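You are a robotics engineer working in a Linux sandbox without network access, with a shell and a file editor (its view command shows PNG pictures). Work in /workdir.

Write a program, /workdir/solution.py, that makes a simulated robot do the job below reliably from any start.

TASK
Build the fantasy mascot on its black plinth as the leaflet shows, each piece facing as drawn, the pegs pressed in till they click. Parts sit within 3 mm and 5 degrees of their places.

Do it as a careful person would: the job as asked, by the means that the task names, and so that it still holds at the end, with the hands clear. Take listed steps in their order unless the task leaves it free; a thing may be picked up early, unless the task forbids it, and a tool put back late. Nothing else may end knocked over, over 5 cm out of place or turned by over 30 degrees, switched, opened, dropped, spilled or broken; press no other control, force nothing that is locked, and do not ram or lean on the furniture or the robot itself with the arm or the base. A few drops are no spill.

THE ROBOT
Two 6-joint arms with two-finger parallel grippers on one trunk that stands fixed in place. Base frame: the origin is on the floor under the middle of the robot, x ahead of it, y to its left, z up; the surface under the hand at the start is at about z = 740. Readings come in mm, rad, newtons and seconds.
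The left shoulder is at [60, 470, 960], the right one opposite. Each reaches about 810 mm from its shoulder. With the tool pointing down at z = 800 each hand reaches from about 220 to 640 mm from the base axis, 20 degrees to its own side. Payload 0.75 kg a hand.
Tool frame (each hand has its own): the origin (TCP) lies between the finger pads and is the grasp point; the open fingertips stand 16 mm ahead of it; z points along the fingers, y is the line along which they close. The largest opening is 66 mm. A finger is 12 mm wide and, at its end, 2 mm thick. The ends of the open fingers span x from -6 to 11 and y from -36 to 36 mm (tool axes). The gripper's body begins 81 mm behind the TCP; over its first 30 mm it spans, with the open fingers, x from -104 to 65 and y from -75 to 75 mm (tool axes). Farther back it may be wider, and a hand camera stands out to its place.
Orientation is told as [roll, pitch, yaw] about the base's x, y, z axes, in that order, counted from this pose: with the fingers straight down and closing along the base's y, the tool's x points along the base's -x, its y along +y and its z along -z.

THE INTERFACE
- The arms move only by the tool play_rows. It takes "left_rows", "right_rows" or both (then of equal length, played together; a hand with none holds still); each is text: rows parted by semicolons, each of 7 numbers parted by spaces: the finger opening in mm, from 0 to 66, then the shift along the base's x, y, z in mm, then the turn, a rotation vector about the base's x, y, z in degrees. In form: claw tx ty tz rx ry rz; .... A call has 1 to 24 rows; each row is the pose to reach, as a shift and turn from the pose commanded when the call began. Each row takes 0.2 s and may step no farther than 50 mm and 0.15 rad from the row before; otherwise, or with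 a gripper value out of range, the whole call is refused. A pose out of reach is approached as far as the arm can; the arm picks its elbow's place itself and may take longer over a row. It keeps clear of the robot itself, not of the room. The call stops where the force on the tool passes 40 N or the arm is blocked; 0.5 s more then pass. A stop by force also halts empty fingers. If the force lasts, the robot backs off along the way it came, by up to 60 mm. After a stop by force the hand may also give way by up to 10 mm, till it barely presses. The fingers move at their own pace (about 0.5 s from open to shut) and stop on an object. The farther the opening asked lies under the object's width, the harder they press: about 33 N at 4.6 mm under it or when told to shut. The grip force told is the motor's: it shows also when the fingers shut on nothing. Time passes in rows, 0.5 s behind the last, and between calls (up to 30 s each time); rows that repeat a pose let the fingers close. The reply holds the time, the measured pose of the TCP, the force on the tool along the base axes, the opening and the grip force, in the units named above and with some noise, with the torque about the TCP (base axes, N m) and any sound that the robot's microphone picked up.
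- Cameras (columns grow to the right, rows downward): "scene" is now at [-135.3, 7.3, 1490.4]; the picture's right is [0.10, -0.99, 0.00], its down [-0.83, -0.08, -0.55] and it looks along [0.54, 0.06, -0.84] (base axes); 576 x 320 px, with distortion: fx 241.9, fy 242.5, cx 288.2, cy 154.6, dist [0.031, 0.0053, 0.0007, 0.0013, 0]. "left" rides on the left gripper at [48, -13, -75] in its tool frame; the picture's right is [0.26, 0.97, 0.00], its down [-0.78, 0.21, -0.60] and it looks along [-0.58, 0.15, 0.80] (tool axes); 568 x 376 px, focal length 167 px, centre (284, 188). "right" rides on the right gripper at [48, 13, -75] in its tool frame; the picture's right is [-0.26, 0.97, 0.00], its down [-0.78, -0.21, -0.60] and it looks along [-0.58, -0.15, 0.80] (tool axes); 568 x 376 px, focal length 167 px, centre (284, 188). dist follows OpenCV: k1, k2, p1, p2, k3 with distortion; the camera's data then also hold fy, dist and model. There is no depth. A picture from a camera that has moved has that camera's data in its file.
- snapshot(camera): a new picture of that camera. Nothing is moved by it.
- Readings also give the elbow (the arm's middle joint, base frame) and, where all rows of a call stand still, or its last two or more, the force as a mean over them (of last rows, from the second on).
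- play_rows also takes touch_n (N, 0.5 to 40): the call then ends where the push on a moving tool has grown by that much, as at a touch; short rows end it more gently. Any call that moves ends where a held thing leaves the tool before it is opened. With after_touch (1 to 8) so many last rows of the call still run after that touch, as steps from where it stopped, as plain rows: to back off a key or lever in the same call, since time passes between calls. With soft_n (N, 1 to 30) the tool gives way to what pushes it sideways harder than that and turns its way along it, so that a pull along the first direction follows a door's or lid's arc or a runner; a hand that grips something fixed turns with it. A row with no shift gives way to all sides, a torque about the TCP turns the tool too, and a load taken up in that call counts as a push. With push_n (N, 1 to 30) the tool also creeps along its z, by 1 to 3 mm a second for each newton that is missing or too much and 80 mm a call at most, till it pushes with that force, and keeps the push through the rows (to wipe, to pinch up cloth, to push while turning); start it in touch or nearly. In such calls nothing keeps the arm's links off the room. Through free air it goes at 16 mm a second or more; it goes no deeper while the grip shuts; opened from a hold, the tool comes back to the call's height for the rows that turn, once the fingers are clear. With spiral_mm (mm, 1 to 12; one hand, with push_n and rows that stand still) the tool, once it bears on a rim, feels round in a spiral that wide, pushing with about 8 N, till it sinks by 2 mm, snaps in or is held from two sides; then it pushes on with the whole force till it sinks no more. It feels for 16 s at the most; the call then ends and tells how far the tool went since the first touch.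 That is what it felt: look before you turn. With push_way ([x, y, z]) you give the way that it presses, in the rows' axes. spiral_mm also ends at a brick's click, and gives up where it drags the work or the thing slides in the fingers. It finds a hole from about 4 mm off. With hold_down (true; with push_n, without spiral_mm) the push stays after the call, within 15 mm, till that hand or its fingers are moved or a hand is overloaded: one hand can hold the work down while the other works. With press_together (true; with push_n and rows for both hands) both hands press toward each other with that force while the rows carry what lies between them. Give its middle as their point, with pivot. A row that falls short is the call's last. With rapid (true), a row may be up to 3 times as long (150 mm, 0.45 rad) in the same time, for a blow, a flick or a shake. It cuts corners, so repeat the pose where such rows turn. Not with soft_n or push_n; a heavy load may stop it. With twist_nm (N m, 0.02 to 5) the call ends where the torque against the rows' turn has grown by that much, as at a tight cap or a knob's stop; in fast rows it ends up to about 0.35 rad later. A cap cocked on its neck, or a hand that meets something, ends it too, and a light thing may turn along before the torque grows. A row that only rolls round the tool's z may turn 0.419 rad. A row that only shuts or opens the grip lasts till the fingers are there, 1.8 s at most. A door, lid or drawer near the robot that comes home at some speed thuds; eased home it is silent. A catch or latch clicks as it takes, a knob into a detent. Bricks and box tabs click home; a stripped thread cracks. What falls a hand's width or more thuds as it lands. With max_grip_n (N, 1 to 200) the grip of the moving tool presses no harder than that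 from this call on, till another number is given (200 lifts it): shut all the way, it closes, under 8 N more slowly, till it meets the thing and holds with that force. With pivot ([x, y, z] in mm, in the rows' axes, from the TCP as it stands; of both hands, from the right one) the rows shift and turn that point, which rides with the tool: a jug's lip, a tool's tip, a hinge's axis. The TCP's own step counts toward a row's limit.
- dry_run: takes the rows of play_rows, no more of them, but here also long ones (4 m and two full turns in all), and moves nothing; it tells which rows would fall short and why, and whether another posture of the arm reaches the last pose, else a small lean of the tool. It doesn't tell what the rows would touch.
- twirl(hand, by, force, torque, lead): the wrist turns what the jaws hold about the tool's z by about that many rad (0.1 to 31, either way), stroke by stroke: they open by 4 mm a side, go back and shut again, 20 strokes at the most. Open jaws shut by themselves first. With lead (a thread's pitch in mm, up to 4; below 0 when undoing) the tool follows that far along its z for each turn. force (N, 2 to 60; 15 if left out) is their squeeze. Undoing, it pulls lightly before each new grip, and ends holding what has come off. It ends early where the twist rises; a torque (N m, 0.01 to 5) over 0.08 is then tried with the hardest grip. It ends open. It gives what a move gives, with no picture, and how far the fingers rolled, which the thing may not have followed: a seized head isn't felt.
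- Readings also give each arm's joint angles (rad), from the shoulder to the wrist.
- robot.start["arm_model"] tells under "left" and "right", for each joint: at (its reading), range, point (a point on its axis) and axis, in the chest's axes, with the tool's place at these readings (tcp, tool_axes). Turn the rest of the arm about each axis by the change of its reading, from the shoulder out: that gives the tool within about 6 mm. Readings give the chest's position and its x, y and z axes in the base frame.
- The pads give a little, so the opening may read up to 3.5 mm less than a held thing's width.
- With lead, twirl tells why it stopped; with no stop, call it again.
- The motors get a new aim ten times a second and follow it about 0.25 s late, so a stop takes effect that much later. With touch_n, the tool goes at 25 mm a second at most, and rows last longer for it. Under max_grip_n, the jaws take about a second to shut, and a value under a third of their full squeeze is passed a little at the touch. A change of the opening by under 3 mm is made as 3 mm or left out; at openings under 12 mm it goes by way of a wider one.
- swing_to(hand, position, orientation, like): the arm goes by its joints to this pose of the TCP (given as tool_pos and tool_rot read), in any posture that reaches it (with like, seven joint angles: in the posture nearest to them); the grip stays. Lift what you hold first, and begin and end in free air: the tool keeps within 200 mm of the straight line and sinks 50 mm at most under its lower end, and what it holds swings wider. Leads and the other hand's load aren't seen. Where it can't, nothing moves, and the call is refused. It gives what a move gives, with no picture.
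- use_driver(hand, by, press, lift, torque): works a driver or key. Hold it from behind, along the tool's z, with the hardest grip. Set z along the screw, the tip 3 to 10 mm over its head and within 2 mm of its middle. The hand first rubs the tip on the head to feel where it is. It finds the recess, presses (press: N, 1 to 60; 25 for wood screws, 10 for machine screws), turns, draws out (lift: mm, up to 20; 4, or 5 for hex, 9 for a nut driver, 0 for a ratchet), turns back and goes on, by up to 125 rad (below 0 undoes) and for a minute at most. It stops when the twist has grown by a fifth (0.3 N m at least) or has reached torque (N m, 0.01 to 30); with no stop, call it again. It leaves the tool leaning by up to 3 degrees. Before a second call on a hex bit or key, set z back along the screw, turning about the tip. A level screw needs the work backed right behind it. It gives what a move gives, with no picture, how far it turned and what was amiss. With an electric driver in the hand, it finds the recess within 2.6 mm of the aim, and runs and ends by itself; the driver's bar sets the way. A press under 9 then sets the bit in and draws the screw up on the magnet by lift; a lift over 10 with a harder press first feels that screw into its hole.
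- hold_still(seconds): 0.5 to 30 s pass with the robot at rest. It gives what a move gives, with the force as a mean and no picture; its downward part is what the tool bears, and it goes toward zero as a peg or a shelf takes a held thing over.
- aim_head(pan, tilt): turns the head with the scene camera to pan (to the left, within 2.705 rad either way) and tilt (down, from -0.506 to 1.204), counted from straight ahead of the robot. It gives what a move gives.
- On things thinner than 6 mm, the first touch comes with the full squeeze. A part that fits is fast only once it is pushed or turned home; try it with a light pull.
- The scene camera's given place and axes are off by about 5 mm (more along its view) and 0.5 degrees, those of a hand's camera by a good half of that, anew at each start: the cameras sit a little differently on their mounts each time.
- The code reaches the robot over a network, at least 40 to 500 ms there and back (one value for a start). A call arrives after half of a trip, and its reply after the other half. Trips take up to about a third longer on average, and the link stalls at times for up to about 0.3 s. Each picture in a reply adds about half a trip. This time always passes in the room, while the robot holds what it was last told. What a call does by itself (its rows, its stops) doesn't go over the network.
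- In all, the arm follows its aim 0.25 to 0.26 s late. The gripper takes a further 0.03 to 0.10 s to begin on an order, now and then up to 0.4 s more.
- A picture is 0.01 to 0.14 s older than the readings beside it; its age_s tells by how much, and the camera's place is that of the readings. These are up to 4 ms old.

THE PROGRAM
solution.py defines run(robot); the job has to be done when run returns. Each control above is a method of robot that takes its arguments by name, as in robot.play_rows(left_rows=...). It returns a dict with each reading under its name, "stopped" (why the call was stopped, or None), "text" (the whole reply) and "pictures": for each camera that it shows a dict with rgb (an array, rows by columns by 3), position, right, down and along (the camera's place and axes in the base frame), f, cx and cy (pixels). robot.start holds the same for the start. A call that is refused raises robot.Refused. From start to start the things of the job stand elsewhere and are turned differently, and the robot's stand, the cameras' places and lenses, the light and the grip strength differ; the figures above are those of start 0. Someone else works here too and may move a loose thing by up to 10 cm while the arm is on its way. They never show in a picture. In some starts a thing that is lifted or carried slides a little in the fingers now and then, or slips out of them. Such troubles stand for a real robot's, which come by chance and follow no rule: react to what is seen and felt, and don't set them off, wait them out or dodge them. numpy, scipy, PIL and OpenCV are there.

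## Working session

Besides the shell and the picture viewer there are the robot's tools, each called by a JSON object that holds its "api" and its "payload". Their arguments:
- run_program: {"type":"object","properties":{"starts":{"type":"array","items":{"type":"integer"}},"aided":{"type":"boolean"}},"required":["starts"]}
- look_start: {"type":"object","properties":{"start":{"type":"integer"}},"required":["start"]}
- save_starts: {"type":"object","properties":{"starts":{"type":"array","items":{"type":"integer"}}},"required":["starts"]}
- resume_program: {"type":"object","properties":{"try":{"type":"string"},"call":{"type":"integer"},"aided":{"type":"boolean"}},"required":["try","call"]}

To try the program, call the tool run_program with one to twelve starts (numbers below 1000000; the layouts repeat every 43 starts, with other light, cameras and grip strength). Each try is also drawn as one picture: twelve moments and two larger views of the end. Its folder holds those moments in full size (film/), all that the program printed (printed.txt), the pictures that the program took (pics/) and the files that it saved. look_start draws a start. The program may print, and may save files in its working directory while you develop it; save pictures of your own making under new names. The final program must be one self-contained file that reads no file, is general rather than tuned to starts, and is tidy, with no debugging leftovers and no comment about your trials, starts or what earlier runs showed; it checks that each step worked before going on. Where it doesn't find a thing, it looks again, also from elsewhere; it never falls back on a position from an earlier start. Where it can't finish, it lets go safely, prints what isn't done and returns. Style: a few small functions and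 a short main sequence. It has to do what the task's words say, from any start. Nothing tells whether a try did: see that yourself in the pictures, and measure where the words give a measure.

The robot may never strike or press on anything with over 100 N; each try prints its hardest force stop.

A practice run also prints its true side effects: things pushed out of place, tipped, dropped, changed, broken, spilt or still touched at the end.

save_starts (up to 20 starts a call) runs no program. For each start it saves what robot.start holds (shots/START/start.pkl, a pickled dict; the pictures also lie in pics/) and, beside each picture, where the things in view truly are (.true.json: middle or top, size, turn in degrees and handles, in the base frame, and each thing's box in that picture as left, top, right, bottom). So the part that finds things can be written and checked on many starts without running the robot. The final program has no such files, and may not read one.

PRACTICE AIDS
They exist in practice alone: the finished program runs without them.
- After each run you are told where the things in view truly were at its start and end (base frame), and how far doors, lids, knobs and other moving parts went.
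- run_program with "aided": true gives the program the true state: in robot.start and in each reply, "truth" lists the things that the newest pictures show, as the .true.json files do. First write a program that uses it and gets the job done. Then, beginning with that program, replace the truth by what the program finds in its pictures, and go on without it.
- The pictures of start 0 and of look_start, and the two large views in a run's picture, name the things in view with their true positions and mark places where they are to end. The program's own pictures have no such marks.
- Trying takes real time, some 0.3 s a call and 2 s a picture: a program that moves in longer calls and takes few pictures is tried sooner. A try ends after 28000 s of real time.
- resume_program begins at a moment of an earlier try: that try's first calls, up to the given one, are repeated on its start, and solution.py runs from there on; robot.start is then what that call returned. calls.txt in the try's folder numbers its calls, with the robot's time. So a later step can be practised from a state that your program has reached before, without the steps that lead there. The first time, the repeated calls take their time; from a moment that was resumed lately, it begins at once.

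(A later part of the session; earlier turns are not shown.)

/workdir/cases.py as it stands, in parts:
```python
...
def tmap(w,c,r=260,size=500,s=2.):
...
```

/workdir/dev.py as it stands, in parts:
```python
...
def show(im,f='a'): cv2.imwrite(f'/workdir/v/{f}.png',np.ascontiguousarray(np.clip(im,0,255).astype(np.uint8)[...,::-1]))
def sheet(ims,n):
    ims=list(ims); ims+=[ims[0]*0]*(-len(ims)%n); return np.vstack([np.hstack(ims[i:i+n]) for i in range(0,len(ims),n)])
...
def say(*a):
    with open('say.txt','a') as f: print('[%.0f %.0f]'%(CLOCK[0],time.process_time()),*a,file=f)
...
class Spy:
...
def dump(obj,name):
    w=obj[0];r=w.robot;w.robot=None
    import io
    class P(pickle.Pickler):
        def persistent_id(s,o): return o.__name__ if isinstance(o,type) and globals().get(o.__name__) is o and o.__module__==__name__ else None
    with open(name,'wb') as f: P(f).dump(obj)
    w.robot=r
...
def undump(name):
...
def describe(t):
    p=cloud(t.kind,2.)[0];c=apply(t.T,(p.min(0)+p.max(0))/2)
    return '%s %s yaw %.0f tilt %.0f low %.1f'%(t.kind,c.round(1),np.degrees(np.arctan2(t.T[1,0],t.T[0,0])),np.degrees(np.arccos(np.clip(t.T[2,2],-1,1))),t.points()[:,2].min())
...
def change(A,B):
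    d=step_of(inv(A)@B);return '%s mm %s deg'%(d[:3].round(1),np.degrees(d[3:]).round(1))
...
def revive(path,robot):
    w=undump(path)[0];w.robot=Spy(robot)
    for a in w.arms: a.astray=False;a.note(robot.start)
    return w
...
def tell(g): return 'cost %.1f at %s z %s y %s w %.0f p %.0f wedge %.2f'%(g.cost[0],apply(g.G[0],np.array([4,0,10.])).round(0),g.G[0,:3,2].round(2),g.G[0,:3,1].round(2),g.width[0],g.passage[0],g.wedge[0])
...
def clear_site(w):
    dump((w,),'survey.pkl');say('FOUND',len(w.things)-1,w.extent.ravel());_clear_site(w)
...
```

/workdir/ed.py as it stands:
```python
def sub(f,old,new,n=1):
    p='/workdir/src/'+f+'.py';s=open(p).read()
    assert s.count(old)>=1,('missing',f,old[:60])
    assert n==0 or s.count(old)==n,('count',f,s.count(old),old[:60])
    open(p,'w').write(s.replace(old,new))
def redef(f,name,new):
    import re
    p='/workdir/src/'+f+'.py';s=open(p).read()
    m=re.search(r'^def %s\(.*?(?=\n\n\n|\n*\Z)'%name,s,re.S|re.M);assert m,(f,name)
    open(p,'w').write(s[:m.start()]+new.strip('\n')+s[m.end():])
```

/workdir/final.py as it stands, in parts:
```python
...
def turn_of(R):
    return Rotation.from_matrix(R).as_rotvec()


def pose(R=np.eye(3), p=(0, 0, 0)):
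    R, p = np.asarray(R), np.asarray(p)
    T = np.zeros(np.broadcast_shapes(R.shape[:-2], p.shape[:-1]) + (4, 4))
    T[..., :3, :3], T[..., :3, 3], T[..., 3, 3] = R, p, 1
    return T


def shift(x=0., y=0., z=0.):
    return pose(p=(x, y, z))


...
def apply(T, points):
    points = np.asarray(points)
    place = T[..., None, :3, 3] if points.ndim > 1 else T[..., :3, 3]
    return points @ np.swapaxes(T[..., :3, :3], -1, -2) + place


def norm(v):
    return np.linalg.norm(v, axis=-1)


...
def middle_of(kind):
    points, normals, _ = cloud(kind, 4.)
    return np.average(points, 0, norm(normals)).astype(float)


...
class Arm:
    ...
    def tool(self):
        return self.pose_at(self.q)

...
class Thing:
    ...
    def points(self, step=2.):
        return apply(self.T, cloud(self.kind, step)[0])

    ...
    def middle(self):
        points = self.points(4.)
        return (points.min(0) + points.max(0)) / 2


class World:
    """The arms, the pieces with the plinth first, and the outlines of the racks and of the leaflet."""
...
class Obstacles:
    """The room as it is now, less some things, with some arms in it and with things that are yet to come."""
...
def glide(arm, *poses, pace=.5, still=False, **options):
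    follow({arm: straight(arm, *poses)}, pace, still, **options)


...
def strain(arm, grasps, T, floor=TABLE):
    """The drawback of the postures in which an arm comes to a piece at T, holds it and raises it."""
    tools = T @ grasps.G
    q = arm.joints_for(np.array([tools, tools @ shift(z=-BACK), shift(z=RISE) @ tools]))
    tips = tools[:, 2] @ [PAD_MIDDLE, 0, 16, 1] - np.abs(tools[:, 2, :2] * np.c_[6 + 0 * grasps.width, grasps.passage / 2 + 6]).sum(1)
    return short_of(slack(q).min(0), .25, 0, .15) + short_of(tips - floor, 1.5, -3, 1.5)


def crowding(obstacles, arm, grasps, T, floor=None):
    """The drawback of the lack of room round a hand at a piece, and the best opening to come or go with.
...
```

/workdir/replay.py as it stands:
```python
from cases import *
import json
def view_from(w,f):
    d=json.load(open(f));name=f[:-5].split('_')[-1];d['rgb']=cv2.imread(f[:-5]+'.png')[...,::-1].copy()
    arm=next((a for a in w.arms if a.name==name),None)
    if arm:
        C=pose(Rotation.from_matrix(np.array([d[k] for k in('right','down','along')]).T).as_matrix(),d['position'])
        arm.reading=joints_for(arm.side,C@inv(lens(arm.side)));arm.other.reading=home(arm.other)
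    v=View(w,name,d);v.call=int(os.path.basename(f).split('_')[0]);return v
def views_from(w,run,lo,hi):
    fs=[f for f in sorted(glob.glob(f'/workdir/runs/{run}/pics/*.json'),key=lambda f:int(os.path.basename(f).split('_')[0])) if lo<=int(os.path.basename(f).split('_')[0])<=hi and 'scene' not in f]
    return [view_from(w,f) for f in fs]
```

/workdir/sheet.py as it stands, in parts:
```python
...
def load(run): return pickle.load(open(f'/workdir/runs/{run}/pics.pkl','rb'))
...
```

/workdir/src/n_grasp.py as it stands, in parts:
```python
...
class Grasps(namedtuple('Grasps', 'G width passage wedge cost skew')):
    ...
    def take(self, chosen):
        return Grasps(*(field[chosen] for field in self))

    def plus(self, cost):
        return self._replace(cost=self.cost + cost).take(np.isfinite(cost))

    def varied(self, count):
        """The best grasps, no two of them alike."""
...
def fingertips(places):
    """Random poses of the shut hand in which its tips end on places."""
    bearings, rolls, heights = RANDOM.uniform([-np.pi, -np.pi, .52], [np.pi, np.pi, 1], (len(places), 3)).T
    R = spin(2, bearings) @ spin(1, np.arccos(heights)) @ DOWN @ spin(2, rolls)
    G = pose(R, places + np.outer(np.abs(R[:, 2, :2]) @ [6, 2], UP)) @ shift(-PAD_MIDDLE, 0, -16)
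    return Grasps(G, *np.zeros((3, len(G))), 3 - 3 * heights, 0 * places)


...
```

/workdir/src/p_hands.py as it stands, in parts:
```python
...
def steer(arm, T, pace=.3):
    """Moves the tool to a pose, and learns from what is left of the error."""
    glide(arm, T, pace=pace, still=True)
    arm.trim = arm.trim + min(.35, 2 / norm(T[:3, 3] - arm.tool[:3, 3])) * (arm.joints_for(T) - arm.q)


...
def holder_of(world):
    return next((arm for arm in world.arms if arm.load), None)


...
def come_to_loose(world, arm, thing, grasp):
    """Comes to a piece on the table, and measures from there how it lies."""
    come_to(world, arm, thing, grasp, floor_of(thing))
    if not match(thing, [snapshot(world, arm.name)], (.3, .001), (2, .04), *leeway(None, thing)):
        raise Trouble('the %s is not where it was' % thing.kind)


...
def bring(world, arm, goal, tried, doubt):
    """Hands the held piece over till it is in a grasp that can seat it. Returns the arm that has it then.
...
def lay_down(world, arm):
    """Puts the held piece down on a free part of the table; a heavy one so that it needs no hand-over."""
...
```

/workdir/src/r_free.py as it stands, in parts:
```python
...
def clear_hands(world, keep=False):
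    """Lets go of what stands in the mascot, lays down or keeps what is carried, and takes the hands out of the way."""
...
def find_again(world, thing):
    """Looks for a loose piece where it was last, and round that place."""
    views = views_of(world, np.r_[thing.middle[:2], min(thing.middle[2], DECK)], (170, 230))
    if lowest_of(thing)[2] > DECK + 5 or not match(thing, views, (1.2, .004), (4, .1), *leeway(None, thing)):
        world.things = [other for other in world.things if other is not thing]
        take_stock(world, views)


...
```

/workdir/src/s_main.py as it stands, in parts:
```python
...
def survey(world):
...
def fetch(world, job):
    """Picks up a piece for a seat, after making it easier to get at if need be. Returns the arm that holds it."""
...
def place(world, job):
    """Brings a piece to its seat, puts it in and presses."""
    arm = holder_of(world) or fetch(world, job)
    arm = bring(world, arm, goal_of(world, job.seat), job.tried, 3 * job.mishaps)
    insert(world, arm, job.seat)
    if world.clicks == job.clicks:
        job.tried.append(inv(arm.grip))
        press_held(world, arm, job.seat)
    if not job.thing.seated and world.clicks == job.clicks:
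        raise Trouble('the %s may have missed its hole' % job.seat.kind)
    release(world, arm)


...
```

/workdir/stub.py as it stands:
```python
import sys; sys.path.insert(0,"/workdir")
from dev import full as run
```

```bash
cd /workdir; cat > e.py <<'E'
from ed import *
sub('s_main','''    arm = holder_of(world) or fetch(world, job)
    arm = bring(''','''    if holder_of(world) and holder_of(world).load.kind != job.seat.kind:
        lay_down(world, holder_of(world))
    arm = holder_of(world) or fetch(world, job)
    job.thing = arm.load
    arm = bring(''')
E
python3 e.py; cat >> dev.py <<'E'
def short(robot):
    w=World(Spy(robot))
    try:
        survey(w);clear_site(w)
    finally: dump((w,),'site.pkl')
E
cat stub.py; sed 's/full as run/short as run/' stub.py > solution.py
```

```text
import sys; sys.path.insert(0,"/workdir")
from dev import full as run
```

{"api": "run_program", "payload": {"starts": [91,98,102,107,111,114]}}

```text
start 91: the program ran to its end; ended at 297 s after 181 calls; force stops 0; side effects: none; picture: runs/045_start91/film.png
truly, at the start (base frame, mm): mascot plinth middle [487.0, -5.0, 751.0], turned 45.0 degrees; mascot body middle [402.0, 226.0, 773.0], turned -74.0 degrees; front leg middle [686.0, 300.0, 749.0], turned -157.0 degrees; front leg middle [428.0, 365.0, 749.0], turned -10.0 degrees; big hind leg middle [449.0, 455.0, 750.0], turned -6.0 degrees; big hind leg middle [587.0, 143.0, 750.0], turned 6.0 degrees; back spine middle [440.0, -195.0, 771.0], turned -90.0 degrees; back spine middle [440.0, -237.0, 771.0], turned 90.0 degrees; back spine middle [441.0, -282.0, 771.0], turned 0.0 degrees; back spine middle [440.0, -327.0, 771.0], turned -90.0 degrees; back spine middle [440.0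, -369.0, 771.0], turned 90.0 degrees; ruffed neck middle [670.0, 363.0, 757.0], turned -139.0 degrees; curved tail middle [667.0, 241.0, 748.0], turned 168.0 degrees; left wing middle [602.0, -471.0, 744.0], turned -126.0 degrees; right wing middle [599.0, -228.0, 800.0], turned -90.0 degrees; mascot head middle [370.0, 392.0, 761.0], turned -52.0 degrees
truly, at the end (base frame, mm): mascot plinth middle [487.0, -5.0, 751.0], turned 45.0 degrees; mascot body middle [402.0, 226.0, 773.0], turned -74.0 degrees; front leg middle [686.0, 300.0, 749.0], turned -157.0 degrees; front leg middle [428.0, 365.0, 749.0], turned -10.0 degrees; big hind leg middle [449.0, 455.0, 750.0], turned -6.0 degrees; big hind leg middle [587.0, 143.0, 750.0], turned 6.0 degrees; back spine middle [440.0, -195.0, 771.0], turned -90.0 degrees; back spine middle [440.0, -237.0, 771.0], turned 90.0 degrees; back spine middle [441.0, -282.0, 771.0], turned 0.0 degrees; back spine middle [440.0, -327.0, 771.0], turned -90.0 degrees; back spine middle [440.0, -369.0, 771.0], turned 90.0 degrees; ruffed neck middle [670.0, 363.0, 757.0], turned -139.0 degrees; curved tail middle [667.0, 241.0, 748.0], turned 168.0 degrees; left wing middle [602.0, -471.0, 744.0], turned -126.0 degrees; right wing middle [599.0, -228.0, 800.0], turned -90.0 degrees; mascot head middle [370.0, 392.0, 761.0], turned -52.0 degrees

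start 98: the program ran to its end; ended at 667 s after 333 calls; force stops 0; side effects: none; picture: runs/045_start98/film.png
truly, at the start (base frame, mm): mascot plinth middle [515.0, -20.0, 751.0], turned -90.0 degrees; mascot body middle [393.0, 167.0, 773.0], turned -85.0 degrees; front leg middle [323.0, 137.0, 749.0], turned 75.0 degrees; front leg middle [666.0, 357.0, 749.0], turned -166.0 degrees; big hind leg middle [713.0, 325.0, 750.0], turned -4.0 degrees; big hind leg middle [414.0, -56.0, 750.0], turned -167.0 degrees; back spine middle [501.0, -168.0, 771.0], turned -93.0 degrees; back spine middle [498.0, -209.0, 771.0], turned 87.0 degrees; back spine middle [497.0, -255.0, 771.0], turned -3.0 degrees; back spine middle [493.0, -300.0, 771.0], turned -93.0 degrees; back spine middle [491.0, -341.0, 771.0], turned 87.0 degrees; ruffed neck middle [705.0, 249.0, 757.0], turned -32.0 degrees; curved tail middle [492.0, 212.0, 748.0], turned 7.0 degrees; left wing middle [363.0, -273.0, 744.0], turned 62.0 degrees; right wing middle [646.0, 12.0, 747.0], turned -129.0 degrees; mascot head middle [521.0, 460.0, 761.0], turned -135.0 degrees
truly, at the end (base frame, mm): mascot plinth middle [515.0, -20.0, 751.0], turned -90.0 degrees; mascot body middle [393.0, 167.0, 773.0], turned -85.0 degrees; front leg middle [323.0, 137.0, 749.0], turned 75.0 degrees; front leg middle [666.0, 357.0, 749.0], turned -166.0 degrees; big hind leg middle [798.0, 441.0, 750.0], turned -93.0 degrees; big hind leg middle [414.0, -56.0, 750.0], turned -167.0 degrees; back spine middle [501.0, -168.0, 771.0], turned -93.0 degrees; back spine middle [498.0, -209.0, 771.0], turned 87.0 degrees; back spine middle [497.0, -255.0, 771.0], turned -3.0 degrees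; ruffed neck middle [705.0, 249.0, 757.0], turned -32.0 degrees; curved tail middle [492.0, 212.0, 748.0], turned 7.0 degrees; left wing middle [363.0, -273.0, 744.0], turned 62.0 degrees; right wing middle [646.0, 12.0, 747.0], turned -129.0 degrees; mascot head middle [521.0, 460.0, 761.0], turned -135.0 degrees; tail flame middle [328.0, -169.0, 747.0], turned 28.0 degrees; left horn middle [332.0, -444.0, 744.0], turned 20.0 degrees

start 102: the program ran to its end; ended at 866 s after 411 calls; force stops 0; side effects: none; picture: runs/045_start102/film.png
truly, at the start (base frame, mm): mascot plinth middle [465.0, 30.0, 751.0], turned -90.0 degrees; mascot body middle [345.0, 269.0, 773.0], turned 90.0 degrees; front leg middle [599.0, 144.0, 749.0], turned -18.0 degrees; front leg middle [337.0, 32.0, 749.0], turned -46.0 degrees; big hind leg middle [631.0, 319.0, 750.0], turned -80.0 degrees; big hind leg middle [573.0, -27.0, 750.0], turned 164.0 degrees; back spine middle [390.0, -145.0, 771.0], turned -90.0 degrees; back spine middle [390.0, -187.0, 771.0], turned 90.0 degrees; back spine middle [391.0, -232.0, 771.0], turned 0.0 degrees; back spine middle [390.0, -277.0, 771.0], turned -90.0 degrees; back spine middle [390.0, -319.0, 771.0], turned 90.0 degrees; ruffed neck middle [654.0, 397.0, 757.0], turned -161.0 degrees; curved tail middle [426.0, 253.0, 748.0], turned 167.0 degrees; left wing middle [608.0, -341.0, 748.0], turned -21.0 degrees; right wing middle [634.0, 44.0, 747.0], turned 113.0 degrees; mascot head middle [479.0, 507.0, 761.0], turned 73.0 degrees
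truly, at the end (base frame, mm): mascot plinth middle [465.0, 30.0, 751.0], turned -90.0 degrees; mascot body middle [345.0, 269.0, 773.0], turned 90.0 degrees; front leg middle [378.0, 467.0, 749.0], turned 164.0 degrees; front leg middle [337.0, 32.0, 749.0], turned -46.0 degrees; big hind leg middle [631.0, 319.0, 750.0], turned -80.0 degrees; big hind leg middle [314.0, -328.0, 750.0], turned -11.0 degrees; back spine middle [391.0, -146.0, 771.0], turned -90.0 degrees; back spine middle [391.0, -188.0, 771.0], turned 90.0 degrees; back spine middle [392.0, -233.0, 771.0], turned 0.0 degrees; back spine middle [392.0, -278.0, 771.0], turned -90.0 degrees; back spine middle [392.0, -320.0, 771.0], turned 90.0 degrees; ruffed neck middle [654.0, 397.0, 757.0], turned -161.0 degrees; curved tail middle [412.0, 189.0, 748.0], turned 140.0 degrees; left wing middle [609.0, -341.0, 748.0], turned -21.0 degrees; right wing middle [623.0, -41.0, 747.0], turned 140.0 degrees; tail flame middle [305.0, -61.0, 747.0], turned -71.0 degrees

start 107: the program ran to its end; ended at 493 s after 246 calls; force stops 0; side effects: none; picture: runs/045_start107/film.png
truly, at the start (base frame, mm): mascot plinth middle [465.0, -70.0, 751.0], turned -90.0 degrees; mascot body middle [401.0, 174.0, 773.0], turned -84.0 degrees; front leg middle [560.0, -179.0, 749.0], turned 22.0 degrees; front leg middle [449.0, 349.0, 749.0], turned -138.0 degrees; big hind leg middle [661.0, 118.0, 750.0], turned -43.0 degrees; big hind leg middle [609.0, -9.0, 750.0], turned -137.0 degrees; back spine middle [390.0, -245.0, 771.0], turned -90.0 degrees; back spine middle [390.0, -287.0, 771.0], turned 90.0 degrees; back spine middle [391.0, -332.0, 771.0], turned 0.0 degrees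; back spine middle [390.0, -377.0, 771.0], turned -90.0 degrees; back spine middle [390.0, -419.0, 771.0], turned 90.0 degrees; ruffed neck middle [294.0, 7.0, 757.0], turned 162.0 degrees; curved tail middle [645.0, 171.0, 748.0], turned 170.0 degrees; left wing middle [561.0, -431.0, 763.0], turned -67.0 degrees; right wing middle [590.0, -106.0, 747.0], turned -153.0 degrees; mascot head middle [345.0, 393.0, 761.0], turned -6.0 degrees
truly, at the end (base frame, mm): mascot plinth middle [465.0, -70.0, 751.0], turned -90.0 degrees; mascot body middle [401.0, 174.0, 773.0], turned -84.0 degrees; front leg middle [560.0, -179.0, 749.0], turned 21.0 degrees; front leg middle [449.0, 349.0, 749.0], turned -138.0 degrees; big hind leg middle [736.0, 171.0, 750.0], turned -121.0 degrees; big hind leg middle [609.0, -9.0, 750.0], turned -137.0 degrees; ruffed neck middle [294.0, 7.0, 757.0], turned 162.0 degrees; left wing middle [282.0, -63.0, 742.0], turned 86.0 degrees; right wing middle [579.0, -137.0, 747.0], turned 170.0 degrees; mascot head middle [345.0, 393.0, 761.0], turned -6.0 degrees; tail flame middle [308.0, -267.0, 747.0], turned -80.0 degrees; right horn middle [636.0, -348.0, 747.0], turned 113.0 degrees; leaflet middle [791.0, -83.0, 873.0], turned -92.0 degrees; small drying block middle [552.0, 182.0, 751.0], turned -92.0 degrees; large drying block middle [470.0, -332.0, 751.0], turned -90.0 degrees

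start 111: the program ran to its end; ended at 306 s after 184 calls; force stops 0; side effects: none; picture: runs/045_start111/film.png
truly, at the start (base frame, mm): mascot plinth middle [580.0, 71.0, 751.0], turned -127.0 degrees; mascot body middle [353.0, 367.0, 773.0], turned -75.0 degrees; front leg middle [489.0, 460.0, 749.0], turned -106.0 degrees; front leg middle [402.0, 91.0, 749.0], turned -66.0 degrees; big hind leg middle [522.0, 174.0, 750.0], turned -180.0 degrees; big hind leg middle [680.0, 325.0, 750.0], turned 3.0 degrees; back spine middle [440.0, -95.0, 771.0], turned -90.0 degrees; back spine middle [440.0, -137.0, 771.0], turned 90.0 degrees; back spine middle [441.0, -182.0, 771.0], turned 0.0 degrees; back spine middle [440.0, -227.0, 771.0], turned -90.0 degrees; back spine middle [440.0, -269.0, 771.0], turned 90.0 degrees; ruffed neck middle [695.0, 384.0, 757.0], turned -39.0 degrees; curved tail middle [382.0, 208.0, 748.0], turned 81.0 degrees; left wing middle [547.0, -348.0, 744.0], turned -157.0 degrees; right wing middle [677.0, -107.0, 747.0], turned -37.0 degrees; mascot head middle [472.0, 605.0, 761.0], turned -85.0 degrees
truly, at the end (base frame, mm): mascot plinth middle [580.0, 71.0, 751.0], turned -127.0 degrees; mascot body middle [353.0, 367.0, 773.0], turned -75.0 degrees; front leg middle [489.0, 460.0, 749.0], turned -106.0 degrees; front leg middle [402.0, 91.0, 749.0], turned -66.0 degrees; big hind leg middle [522.0, 174.0, 750.0], turned -180.0 degrees; big hind leg middle [680.0, 325.0, 750.0], turned 3.0 degrees; back spine middle [444.0, -90.0, 771.0], turned -98.0 degrees; back spine middle [438.0, -132.0, 771.0], turned 82.0 degrees; back spine middle [433.0, -177.0, 771.0], turned -8.0 degrees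; back spine middle [426.0, -221.0, 771.0], turned -98.0 degrees; back spine middle [420.0, -262.0, 771.0], turned 82.0 degrees; ruffed neck middle [695.0, 384.0, 757.0], turned -39.0 degrees; curved tail middle [382.0, 208.0, 748.0], turned 81.0 degrees; left wing middle [547.0, -348.0, 744.0], turned -157.0 degrees; right wing middle [677.0, -107.0, 747.0], turned -37.0 degrees; mascot head middle [472.0, 605.0, 761.0], turned -85.0 degrees

start 114: the program ran to its end; ended at 603 s after 255 calls; force stops 0; side effects: none; picture: runs/045_start114/film.png
truly, at the start (base frame, mm): mascot plinth middle [465.0, -20.0, 751.0], turned -90.0 degrees; mascot body middle [358.0, 142.0, 773.0], turned -97.0 degrees; front leg middle [635.0, 329.0, 749.0], turned -145.0 degrees; front leg middle [289.0, 240.0, 749.0], turned -175.0 degrees; big hind leg middle [478.0, 402.0, 750.0], turned 18.0 degrees; big hind leg middle [318.0, 288.0, 750.0], turned 9.0 degrees; back spine middle [390.0, -195.0, 771.0], turned -90.0 degrees; back spine middle [390.0, -237.0, 771.0], turned 90.0 degrees; back spine middle [391.0, -282.0, 771.0], turned 0.0 degrees; back spine middle [390.0, -327.0, 771.0], turned -90.0 degrees; back spine middle [390.0, -369.0, 771.0], turned 90.0 degrees; ruffed neck middle [618.0, 195.0, 757.0], turned 171.0 degrees; curved tail middle [578.0, 95.0, 748.0], turned 52.0 degrees; left wing middle [526.0, -472.0, 744.0], turned -131.0 degrees; right wing middle [598.0, -28.0, 747.0], turned 163.0 degrees; mascot head middle [341.0, 374.0, 761.0], turned 31.0 degrees
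truly, at the end (base frame, mm): mascot plinth middle [465.0, -20.0, 751.0], turned -90.0 degrees; mascot body middle [358.0, 142.0, 773.0], turned -97.0 degrees; front leg middle [635.0, 329.0, 749.0], turned -145.0 degrees; front leg middle [289.0, 240.0, 749.0], turned -175.0 degrees; big hind leg middle [478.0, 402.0, 750.0], turned 18.0 degrees; big hind leg middle [318.0, 288.0, 750.0], turned 9.0 degrees; back spine middle [390.0, -195.0, 771.0], turned -90.0 degrees; back spine middle [390.0, -237.0, 771.0], turned 90.0 degrees; ruffed neck middle [618.0, 195.0, 757.0], turned 171.0 degrees; curved tail middle [578.0, 95.0, 748.0], turned 52.0 degrees; right wing middle [290.0, -120.0, 747.0], turned -176.0 degrees; mascot head middle [341.0, 374.0, 761.0], turned 31.0 degrees; tail flame middle [380.0, -446.0, 747.0], turned 84.0 degrees; left ear middle [331.0, 17.0, 745.0], turned -157.0 degrees; right horn middle [293.0, -288.0, 746.0], turned 26.0 degrees; right ear middle [623.0, -148.0, 745.0], turned 68.0 degrees
```

```bash
cd /workdir; for s in 91 98 102 107 111 114; do echo == $s; ./lg 045_start$s 0 4000 "FOUND|CUT|TROUBLE|SITE|PUSHED|LAY|ASTRAY|shut" 40 190; done
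```

```text
== 91
[297 44] FOUND 20 [351.439 -488.445 692.303 455.782]
[297 75] SITE right horn [652. -239.4 746.3] yaw -27 tilt 84 low 739.6 30.0 37.58259397020163 ('set_aside', 'right', 'right wing')
== 98
[268 39] FOUND 20 [317.185 -456.802 705.426 461.818]
[268 60] SITE hind leg [705.9 327.8 747.7] yaw -4 tilt 89 low 737.6 30.0 5.269766912659247 ('push', 'left', 'hind leg')
[291 60] TROUBLE 180 the hind leg is not where it was ['clear_site', 'push', 'come_to_loose']
[309 79] SITE hind leg [705.8 327.9 747.7] yaw -4 tilt 89 low 737.6 30.0 4.917981778314243 ('push', 'left', 'hind leg')
[359 82] PUSHED [48. 34. 0.] off [0. 0. 0.] mm [0. -0. -0.] deg hind leg [718.3 353.3 747.7] yaw 37 tilt 89 low 737.6 False
[359 92] SITE hind leg [754.9 357.3 747.3] yaw -11 tilt 89 low 737.3 30.0 6.519898803725237 ('push', 'left', 'hind leg')
[401 95] PUSHED [11. 83. 0.] off [0. -0. 0.] mm [-0. -0. -0.] deg hind leg [746.8 397.6 747.3] yaw -69 tilt 89 low 737.3 False
[401 104] SITE hind leg [777.6 424.5 747. ] yaw -34 tilt 89 low 737.0 30.0 6.377556286203896 ('push', 'left', 'hind leg')
[433 106] PUSHED [-15. 66. 0.] off [-7.2 -0.6 -11.1] mm [-0.9 14.1 1. ] deg hind leg [791.5 444.3 746.6] yaw -92 tilt 89 low 736.7 True
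[433 121] SITE left ear [614.7 -54.6 746.1] yaw 137 tilt 102 low 740.0 30.0 10.934970446986224 ('push', 'right', 'left ear')
[484 124] PUSHED [-28. -10. 0.] off [0. -0. 0.] mm [0. 0. -0.] deg left ear [595.2 -61.5 746.1] yaw 100 tilt 102 low 740.0 False
[484 133] SITE left ear [603.8 -43.9 745.2] yaw 34 tilt 101 low 739.1 30.0 6.45104860868573 ('push', 'right', 'left ear')
[530 136] PUSHED [14. -45. 0.] off [0. 0. 0.] mm [0. -0. -0.] deg left ear [614.9 -55.6 745.2] yaw 85 tilt 101 low 739.1 False
[530 145] SITE left ear [599.6 -54.5 744.8] yaw 118 tilt 102 low 738.6 30.0 9.027812791373938 ('push', 'right', 'left ear')
[559 146] PUSHED [7. -35. 0.] off [-2.3 3.2 -7.4] mm [16.1 0.3 -3.1] deg left ear [590.5 -75.2 744.1] yaw 116 tilt 102 low 738.0 True
[559 154] SITE left ear [590.5 -75.2 744.1] yaw 116 tilt 102 low 738.0 30.0 12.232219078460801 ('push', 'right', 'left ear')
[596 155] PUSHED [-16. 43. 0.] off [-0.8 -5.1 -4.3] mm [-8.9 -0.3 2.2] deg left ear [591.7 -71. 744.1] yaw 109 tilt 102 low 737.9 True
[596 165] SITE left ear [591.7 -71. 744.1] yaw 109 tilt 102 low 737.9 30.0 10.851777431837771 ('push', 'right', 'left ear')
[638 167] PUSHED [-7. -35. 0.] off [0. -0. 0.] mm [0. 0. 0.] deg left ear [581.2 -90. 744.1] yaw 107 tilt 102 low 737.9 False
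[638 174] SITE left ear [604.3 -84.2 744.7] yaw 167 tilt 102 low 738.5 30.0 9.578299736495655 ('push', 'right', 'left ear')
[667 176] PUSHED [1. -33. 0.] off [0. 17.9 5. ] mm [36. 2.4 -7.9] deg left ear [614.2 -92.1 744.8] yaw -151 tilt 102 low 738.6 True
[667 183] SITE right wing [638.6 15.5 746.3] yaw -129 tilt 112 low 739.1 30.0 33.31113815632604 ('push', 'left', 'right wing')
== 102
[262 40] FOUND 20 [307.393 -392.147 655.408 504.099]
[262 66] SITE tail [425.8 250.5 745.3] yaw 166 tilt 93 low 736.6 7.4138591772250235 5.013754433342152 ('push', 'left', 'tail')
[325 70] PUSHED [-4. -81. 0.] off [-0. -0. 0.] mm [-0. 0. 0.] deg tail [410.7 232.4 745.3] yaw 178 tilt 93 low 736.6 False
[325 104] SITE right horn [349.4 -226.7 744.9] yaw 164 tilt 82 low 739.0 11.46416181315565 3.9179136697388683 ('push', 'right', 'right horn')
[384 107] PUSHED [-19. -81. 0.] off [-0. 0. 0.] mm [-0. 0. -0.] deg right horn [326.1 -248.9 744.9] yaw 175 tilt 82 low 739.0 False
[384 134] SITE right horn [351.3 -248. 745.2] yaw 165 tilt 82 low 739.4 16.57614688712348 21.928543824429195 ('set_aside', 'right', 'right horn')
[384 142] SITE right ear [596.1 -178.2 741.7] yaw 116 tilt 81 low 737.1 30.0 13.865626411389783 ('push', 'right', 'right ear')
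[436 144] PUSHED [5. 81. 0.] off [-2.1 9. -9.9] mm [15.3 0.9 -1.2] deg right ear [606.5 -158.7 742.3] yaw 96 tilt 82 low 738.2 True
[436 151] SITE right ear [606.5 -158.7 742.3] yaw 96 tilt 82 low 738.2 12.74450418996425 9.221421618166119 ('push', 'right', 'right ear')
[470 153] PUSHED [42. -63. 0.] off [0. -0. 0.] mm [0. -0. 0.] deg right ear [627.9 -192.1 742.3] yaw 24 tilt 82 low 738.2 False
[470 161] SITE right ear [605.1 -171.1 742.8] yaw 87 tilt 83 low 738.7 9.80997502827394 8.11743257971252 ('push', 'right', 'right ear')
[511 164] PUSHED [32. -75. 0.] off [-0. 0. 0.] mm [-0. 0. 0.] deg right ear [628.4 -221.7 742.8] yaw 19 tilt 83 low 738.7 False
[511 171] SITE right ear [605.4 -171.3 742.2] yaw 80 tilt 82 low 738.2 8.993371674816236 8.062620634388837 ('push', 'right', 'right ear')
[552 173] PUSHED [22. -52. 0.] off [0. 0. 0.] mm [0. 0. 0.] deg right ear [620.3 -203.2 742.2] yaw 22 tilt 82 low 738.2 False
[552 180] SITE right ear [605.2 -172.1 743.7] yaw 82 tilt 82 low 739.7 9.425187009678098 8.053923183099222 ('push', 'right', 'right ear')
[588 182] PUSHED [22. -65. 0.] off [0. -0. 0.] mm [-0. 0. -0.] deg right ear [623.2 -203.7 743.7] yaw 35 tilt 82 low 739.7 False
[588 189] SITE right ear [630. -181. 740.8] yaw 105 tilt 82 low 736.5 30.0 8.522428525337002 ('push', 'right', 'right ear')
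[624 191] PUSHED [0. -84. 0.] off [0. 0. 0.] mm [-0. 0. -0.] deg right ear [608.4 -223.6 740.8] yaw 99 tilt 82 low 736.5 False
[624 198] SITE right wing [633.8 39.8 744.8] yaw 113 tilt 112 low 737.5 30.0 14.60028146425292 ('set_aside', 'right', 'hind leg')
[650 198] shut hind leg 31.8 [34.617]
[652 200] LAY [5.472] hind leg [306.7 -333.9 749.8] yaw -11 tilt 89 low 739.9
[667 206] SITE right wing [633.8 39.8 744.8] yaw 113 tilt 112 low 737.5 30.0 13.923501889681496 ('set_aside', 'left', 'front leg')
[682 207] shut front leg 14.7 [16.486]
[684 209] LAY [2.705] front leg [376. 462.6 748.9] yaw 164 tilt 90 low 739.9
[700 215] SITE right wing [633.8 39.8 744.8] yaw 113 tilt 112 low 737.5 30.0 14.804552565654458 ('set_aside', 'right', 'right wing')
[713 216] CUT ['right hand out of reach, approached as far as the arm can: row 7 (row 7: joint 2 at its end (1 is at the shoulder); short by 4.0 mm and 0.035 rad)']
[715 216] TROUBLE 345 the arm was stopped ['clear_site', 'set_aside', 'pick', 'take_hold', 'steer', 'glide', 'follow']
[734 223] SITE right wing [641.2 38.9 744.1] yaw 133 tilt 113 low 736.7 30.0 11.106999422659927 ('push', 'left', 'right wing')
[747 224] TROUBLE 356 the right wing is not where it was ['clear_site', 'push', 'come_to_loose']
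[764 231] SITE right wing [641.3 38.9 744.1] yaw 133 tilt 113 low 736.7 30.0 10.948757081672957 ('push', 'left', 'right wing')
[794 236] PUSHED [-26. -61. 0.] off [-23.4 2.3 5.6] mm [-0.2 10.6 -4.3] deg right wing [636.6 7. 744.1] yaw 168 tilt 113 low 736.7 True
[794 241] SITE right wing [636.6 7. 744.1] yaw 168 tilt 113 low 736.7 30.0 20.218257748742595 ('set_aside', 'right', 'right wing')
[824 241] shut right wing 0.0 [7.]
[826 241] TROUBLE 389 the fingers missed the right wing ['clear_site', 'set_aside', 'pick', 'take_hold']
== 107
[253 36] FOUND 20 [296.329 -543.815 661.644 394.756]
[253 46] SITE hind leg [661.8 123.6 748.9] yaw -43 tilt 89 low 738.8 30.0 14.196648420645444 ('push', 'left', 'hind leg')
[294 49] PUSHED [30. 72. 0.] off [0. 0. 0.] mm [0. -0. 0.] deg hind leg [696.4 173.7 748.9] yaw -72 tilt 89 low 738.8 False
[294 59] SITE hind leg [715.6 162.6 749.3] yaw -85 tilt 89 low 739.3 12.97609587078231 7.33071581408432 ('push', 'left', 'hind leg')
[328 61] PUSHED [11. 40. 0.] off [-10.8 -0.8 -10.6] mm [-0.4 9.3 0.6] deg hind leg [736.7 176.5 749. ] yaw -120 tilt 89 low 739.0 True
[328 69] SITE hind leg [736.7 176.5 749. ] yaw -120 tilt 89 low 739.0 9.104807055813227 11.419728246004045 ('set_aside', 'left', 'hind leg')
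[328 86] SITE tail [645.4 176.6 746.9] yaw 170 tilt 93 low 738.3 13.01122001609859 5.859685731416902 ('push', 'left', 'tail')
[360 87] TROUBLE 193 the tail is not where it was ['clear_site', 'push', 'come_to_loose']
[388 93] SITE left ear [373.6 -59.7 745.6] yaw -97 tilt 101 low 739.4 13.380254389560806 7.961368271172956 ('set_aside', 'right', 'left ear')
[402 94] shut left ear 5.0 [5.5]
[404 94] LAY [1.804] left ear [466.6 -514.2 745.7] yaw 73 tilt 109 low 739.9
[418 111] SITE right wing [591.7 -101. 746.5] yaw -153 tilt 112 low 739.2 30.0 6.853386755602122 ('push', 'right', 'right wing')
[458 115] PUSHED [43. -72. 0.] off [14. -2. -7.8] mm [0.7 -14.9 6.2] deg right wing [581.8 -132.3 747. ] yaw 171 tilt 112 low 739.7 True
[458 117] SITE left wing [564.4 -427.1 762.8] yaw -67 tilt 70 low 756.8 9.807494590150084 8.153563700214404 ('set_aside', 'right', 'left wing')
[479 117] shut left wing 5.8 [6.]
[481 119] LAY [10.598] left wing [293.4 -62. 752.3] yaw 80 tilt 75 low 743.2
== 111
[254 36] FOUND 20 [337.309 -398.422 697.911 602.672]
[254 66] SITE right horn [625.4 -296.3 745.5] yaw -94 tilt 81 low 739.9 30.0 3.5131629287308033 ('push', 'right', 'right horn')
[306 68] PUSHED [-48. -45. 0.] off [-3.8 1.8 6.5] mm [-19.6 -23.8 34.3] deg right horn [619.5 -311.8 748.5] yaw -78 tilt 87 low 739.3 True
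[306 80] SITE right wing [680.3 -110.5 747.2] yaw -36 tilt 112 low 739.9 30.0 32.68965167392786 ('push', 'right', 'right wing')
== 114
[340 38] FOUND 20 [298.413 -466.299 643.277 403.842]
[340 55] SITE right ear [633. -141.4 746.3] yaw 112 tilt 104 low 740.3 30.0 5.74484300928735 ('push', 'right', 'right ear')
[386 55] PUSHED [34. -37. 0.] off [-0.8 -6.8 6.3] mm [-21.5 2.5 4.9] deg right ear [640.1 -162.6 744.8] yaw 13 tilt 103 low 738.7 True
[386 66] SITE right ear [640.1 -162.6 744.8] yaw 13 tilt 103 low 738.7 8.504871972505597 5.104618153739805 ('push', 'right', 'right ear')
[424 68] PUSHED [-21. 21. 0.] off [0.1 14.8 -3.2] mm [37.6 -2.6 -8.9] deg right ear [632.9 -148.5 744.5] yaw 65 tilt 103 low 738.4 True
[424 82] SITE right wing [607.4 -27.1 747.3] yaw 164 tilt 112 low 740.0 30.0 5.838710715908785 ('push', 'right', 'right wing')
[472 86] PUSHED [-5. 27. 0.] off [-6.4 7.3 18.4] mm [0.1 6. -2.7] deg right wing [609. -4.7 747. ] yaw 158 tilt 112 low 739.7 True
[472 99] SITE right wing [609. -4.7 747. ] yaw 158 tilt 112 low 739.7 30.0 6.150093465188848 ('push', 'left', 'right wing')
[524 103] PUSHED [40. -9. 0.] off [-4.3 0.7 3.6] mm [-0.6 12.2 -4.5] deg right wing [607.4 -4.6 746.7] yaw 153 tilt 112 low 739.4 True
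[524 116] SITE right wing [607.4 -4.6 746.7] yaw 153 tilt 112 low 739.4 30.0 6.375042809272344 ('push', 'left', 'right wing')
[569 117] PUSHED [15. -19. 0.] off [5.6 -0.2 -0.5] mm [-0. 3. -1.2] deg right wing [606.9 -6. 746.6] yaw 146 tilt 112 low 739.3 True
[569 117] SITE right wing [606.9 -6. 746.6] yaw 146 tilt 112 low 739.3 30.0 9.031003503785264 ('set_aside', 'right', 'right wing')
[588 118] shut right wing 5.7 [7.]
[590 121] LAY [2.566] right wing [299.1 -121.2 747.3] yaw -175 tilt 113 low 740.0
```

```bash
cd /workdir; cat > t_m.py <<'E'
from cases import *
ims=[]
for r in sys.argv[1:]:
    for f in('survey','site'):
        w=undump(f'runs/{r}/{f}.pkl')[0];im=tmap(w,[500,0],650,760)[200:550].copy();cv2.putText(im,r+' '+f,(5,20),0,.6,(0,0,0));ims.append(im)
show(sheet(ims,2))
E
python3 t_m.py 045_start91 045_start98 045_start102 045_start107
```

```text
(no output)
```

View /workdir/v/a.png

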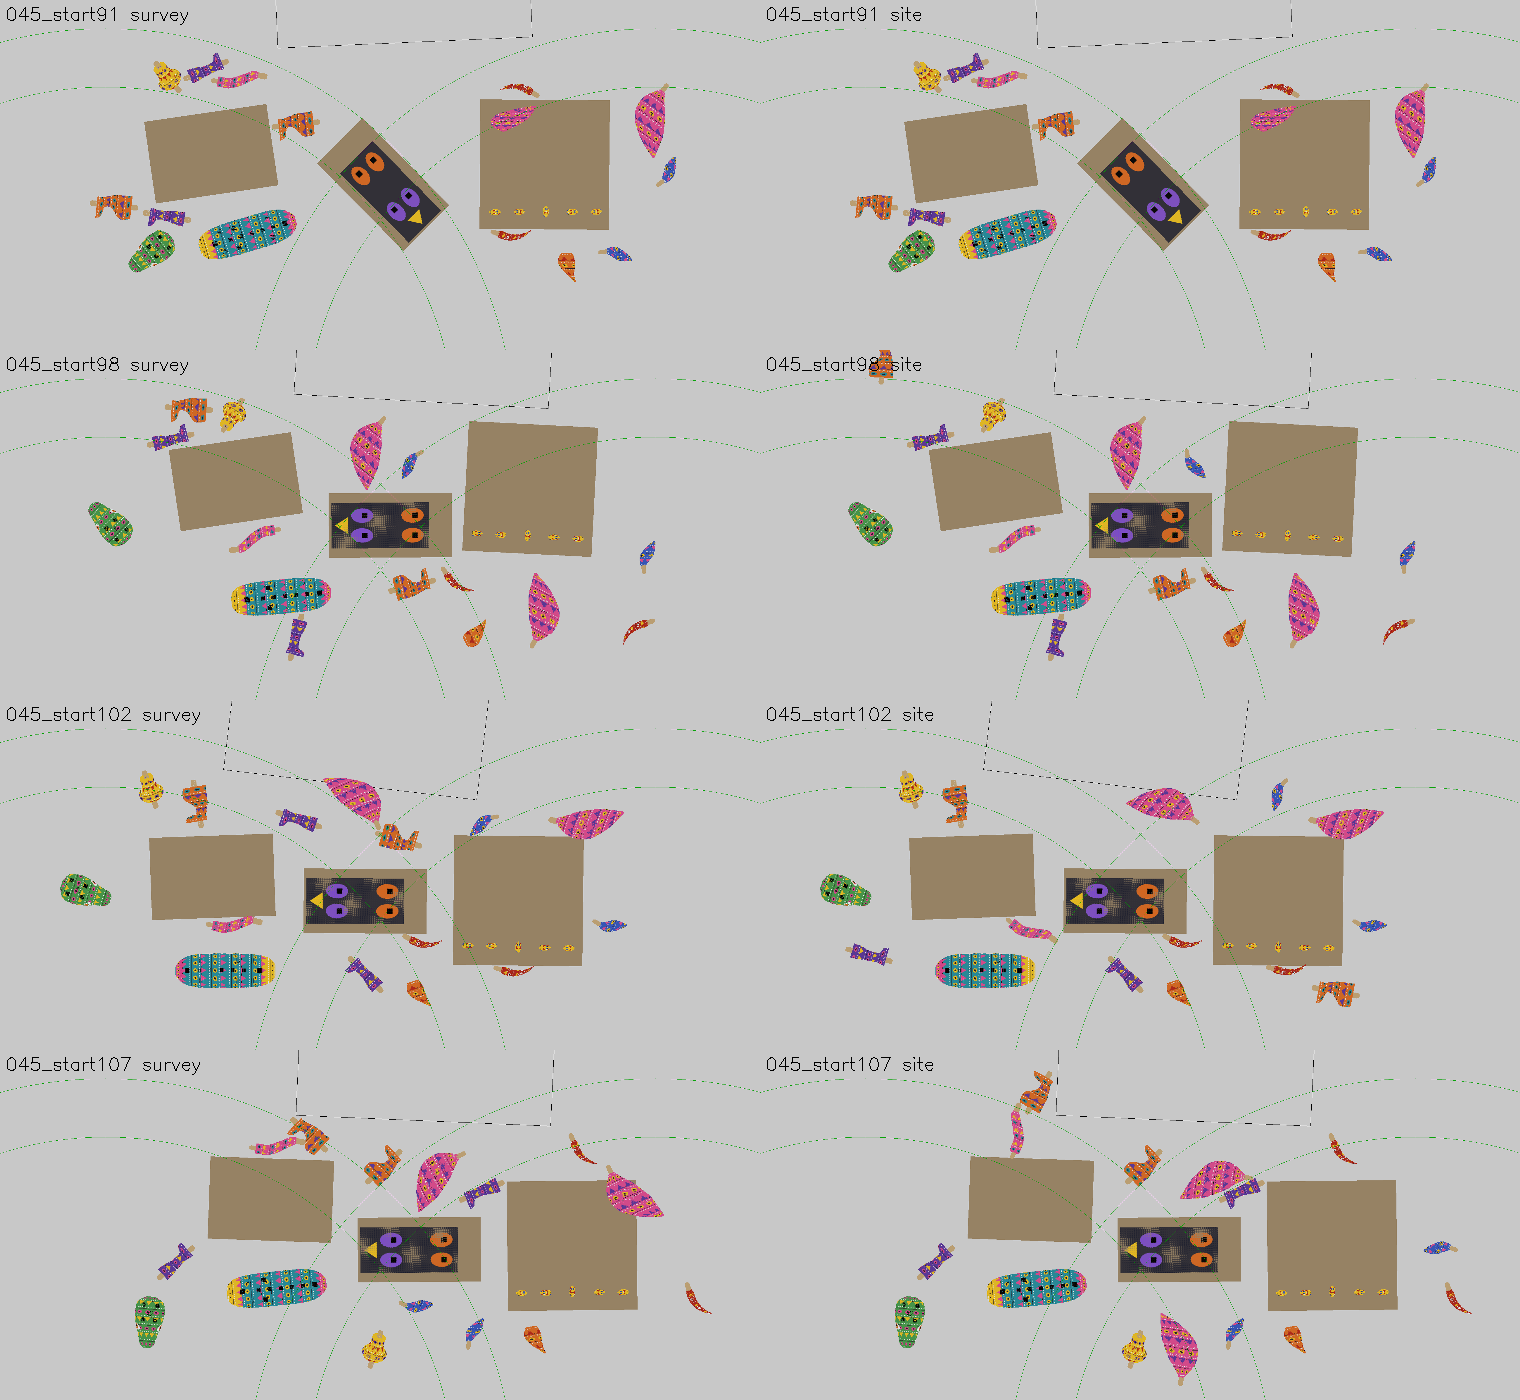

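```bash
cd /workdir; awk '$2>=262 && $2<=290' runs/045_start98/calls.txt | head; cat > exp_drag.py <<'E'
import dev
from dev import *
def drag_test(w,t,arm,tilt,way,deep,spot=None):
    pts=t.points(1.);m=t.middle if spot is None else spot
    near=pts[norm(pts[:,:2]-m[:2])<8];top=near[near[:,2].argmax()]
    pk=fingertips(np.tile(top,(4000,1)))
    pk=pk._replace(cost=((np.degrees(np.arccos(-pk.G[:,2,2]))-tilt)/8)**2+0*pk.cost)
    pk=pk.plus(strain(arm,pk,pose())+strain(arm,pk,shift(*way))).varied(80)
    pk=pk.plus(crowding(Obstacles(w,[t]),arm,pk,pose())[0]);g=pk.take([pk.cost.argmin()])
    say('DRAG plan',describe(t),tell(g));g=g._replace(G=inv(t.T)@g.G)
    come_to_loose(w,arm,t,g);T=t.T@g.G[0];before=t.T
    for _ in range(2): steer(arm,shift(z=8)@T,.4)
    f0=arm.force
    glide(arm,shift(z=-deep)@T,pace=.1);say('  pressed',change(T,arm.tool),arm.force-f0)
    glide(arm,shift(*way)@shift(z=-deep)@T,pace=.12);say('  dragged',(arm.tool[:3,3]-T[:3,3]).round(1),arm.force-f0)
    glide(arm,shift(z=35)@arm.tool,pace=.3)
    t.T=shift(*way)@before;kind=t.kind;m0=apply(before,middle_of(kind));find_again(w,t)
    u=min((u for u in w.things if u.kind==kind),key=lambda u:norm(u.middle-m0))
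    say('DRAG result',way,(apply(u.T,middle_of(kind))-m0).round(1),'turn',np.degrees(turn_of(u.T[:3,:3]@before[:3,:3].T)).round())
    return u
def run(robot):
    w=revive('/workdir/runs/045_start98/survey.pkl',robot);L,R=w.arms
    get=lambda k,p:min((t for t in w.things if t.kind==k),key=lambda t:norm(t.middle[:2]-p))
    for k,p,arm,tilt,way,deep in(('left wing',(363,-273),R,5,(0,-35,0),3),('left wing',(363,-273),R,35,(-30,0,0),3),('right ear',(440,-470),R,30,(-30,0,0),3),
        ('tail',(492,212),L,30,(-20,25,0),3),('left horn',(332,-444),R,30,(30,0,0),3),('front leg',(323,137),L,20,(0,-35,0),3)):
        try: drag_test(w,get(k,p),arm,tilt,np.array(way,float),deep)
        except (Trouble,ValueError) as e: say('TROUBLE',k,e);clear_hands(w)
E
printf 'import sys; sys.path.insert(0,"/workdir")\nfrom exp_drag import run\n' > solution.py
```

```text
173 262.6 s play_rows
174 262.7 s snapshot
175 265.1 s play_rows
176 265.2 s snapshot
177 267.6 s play_rows
178 267.6 s snapshot
```

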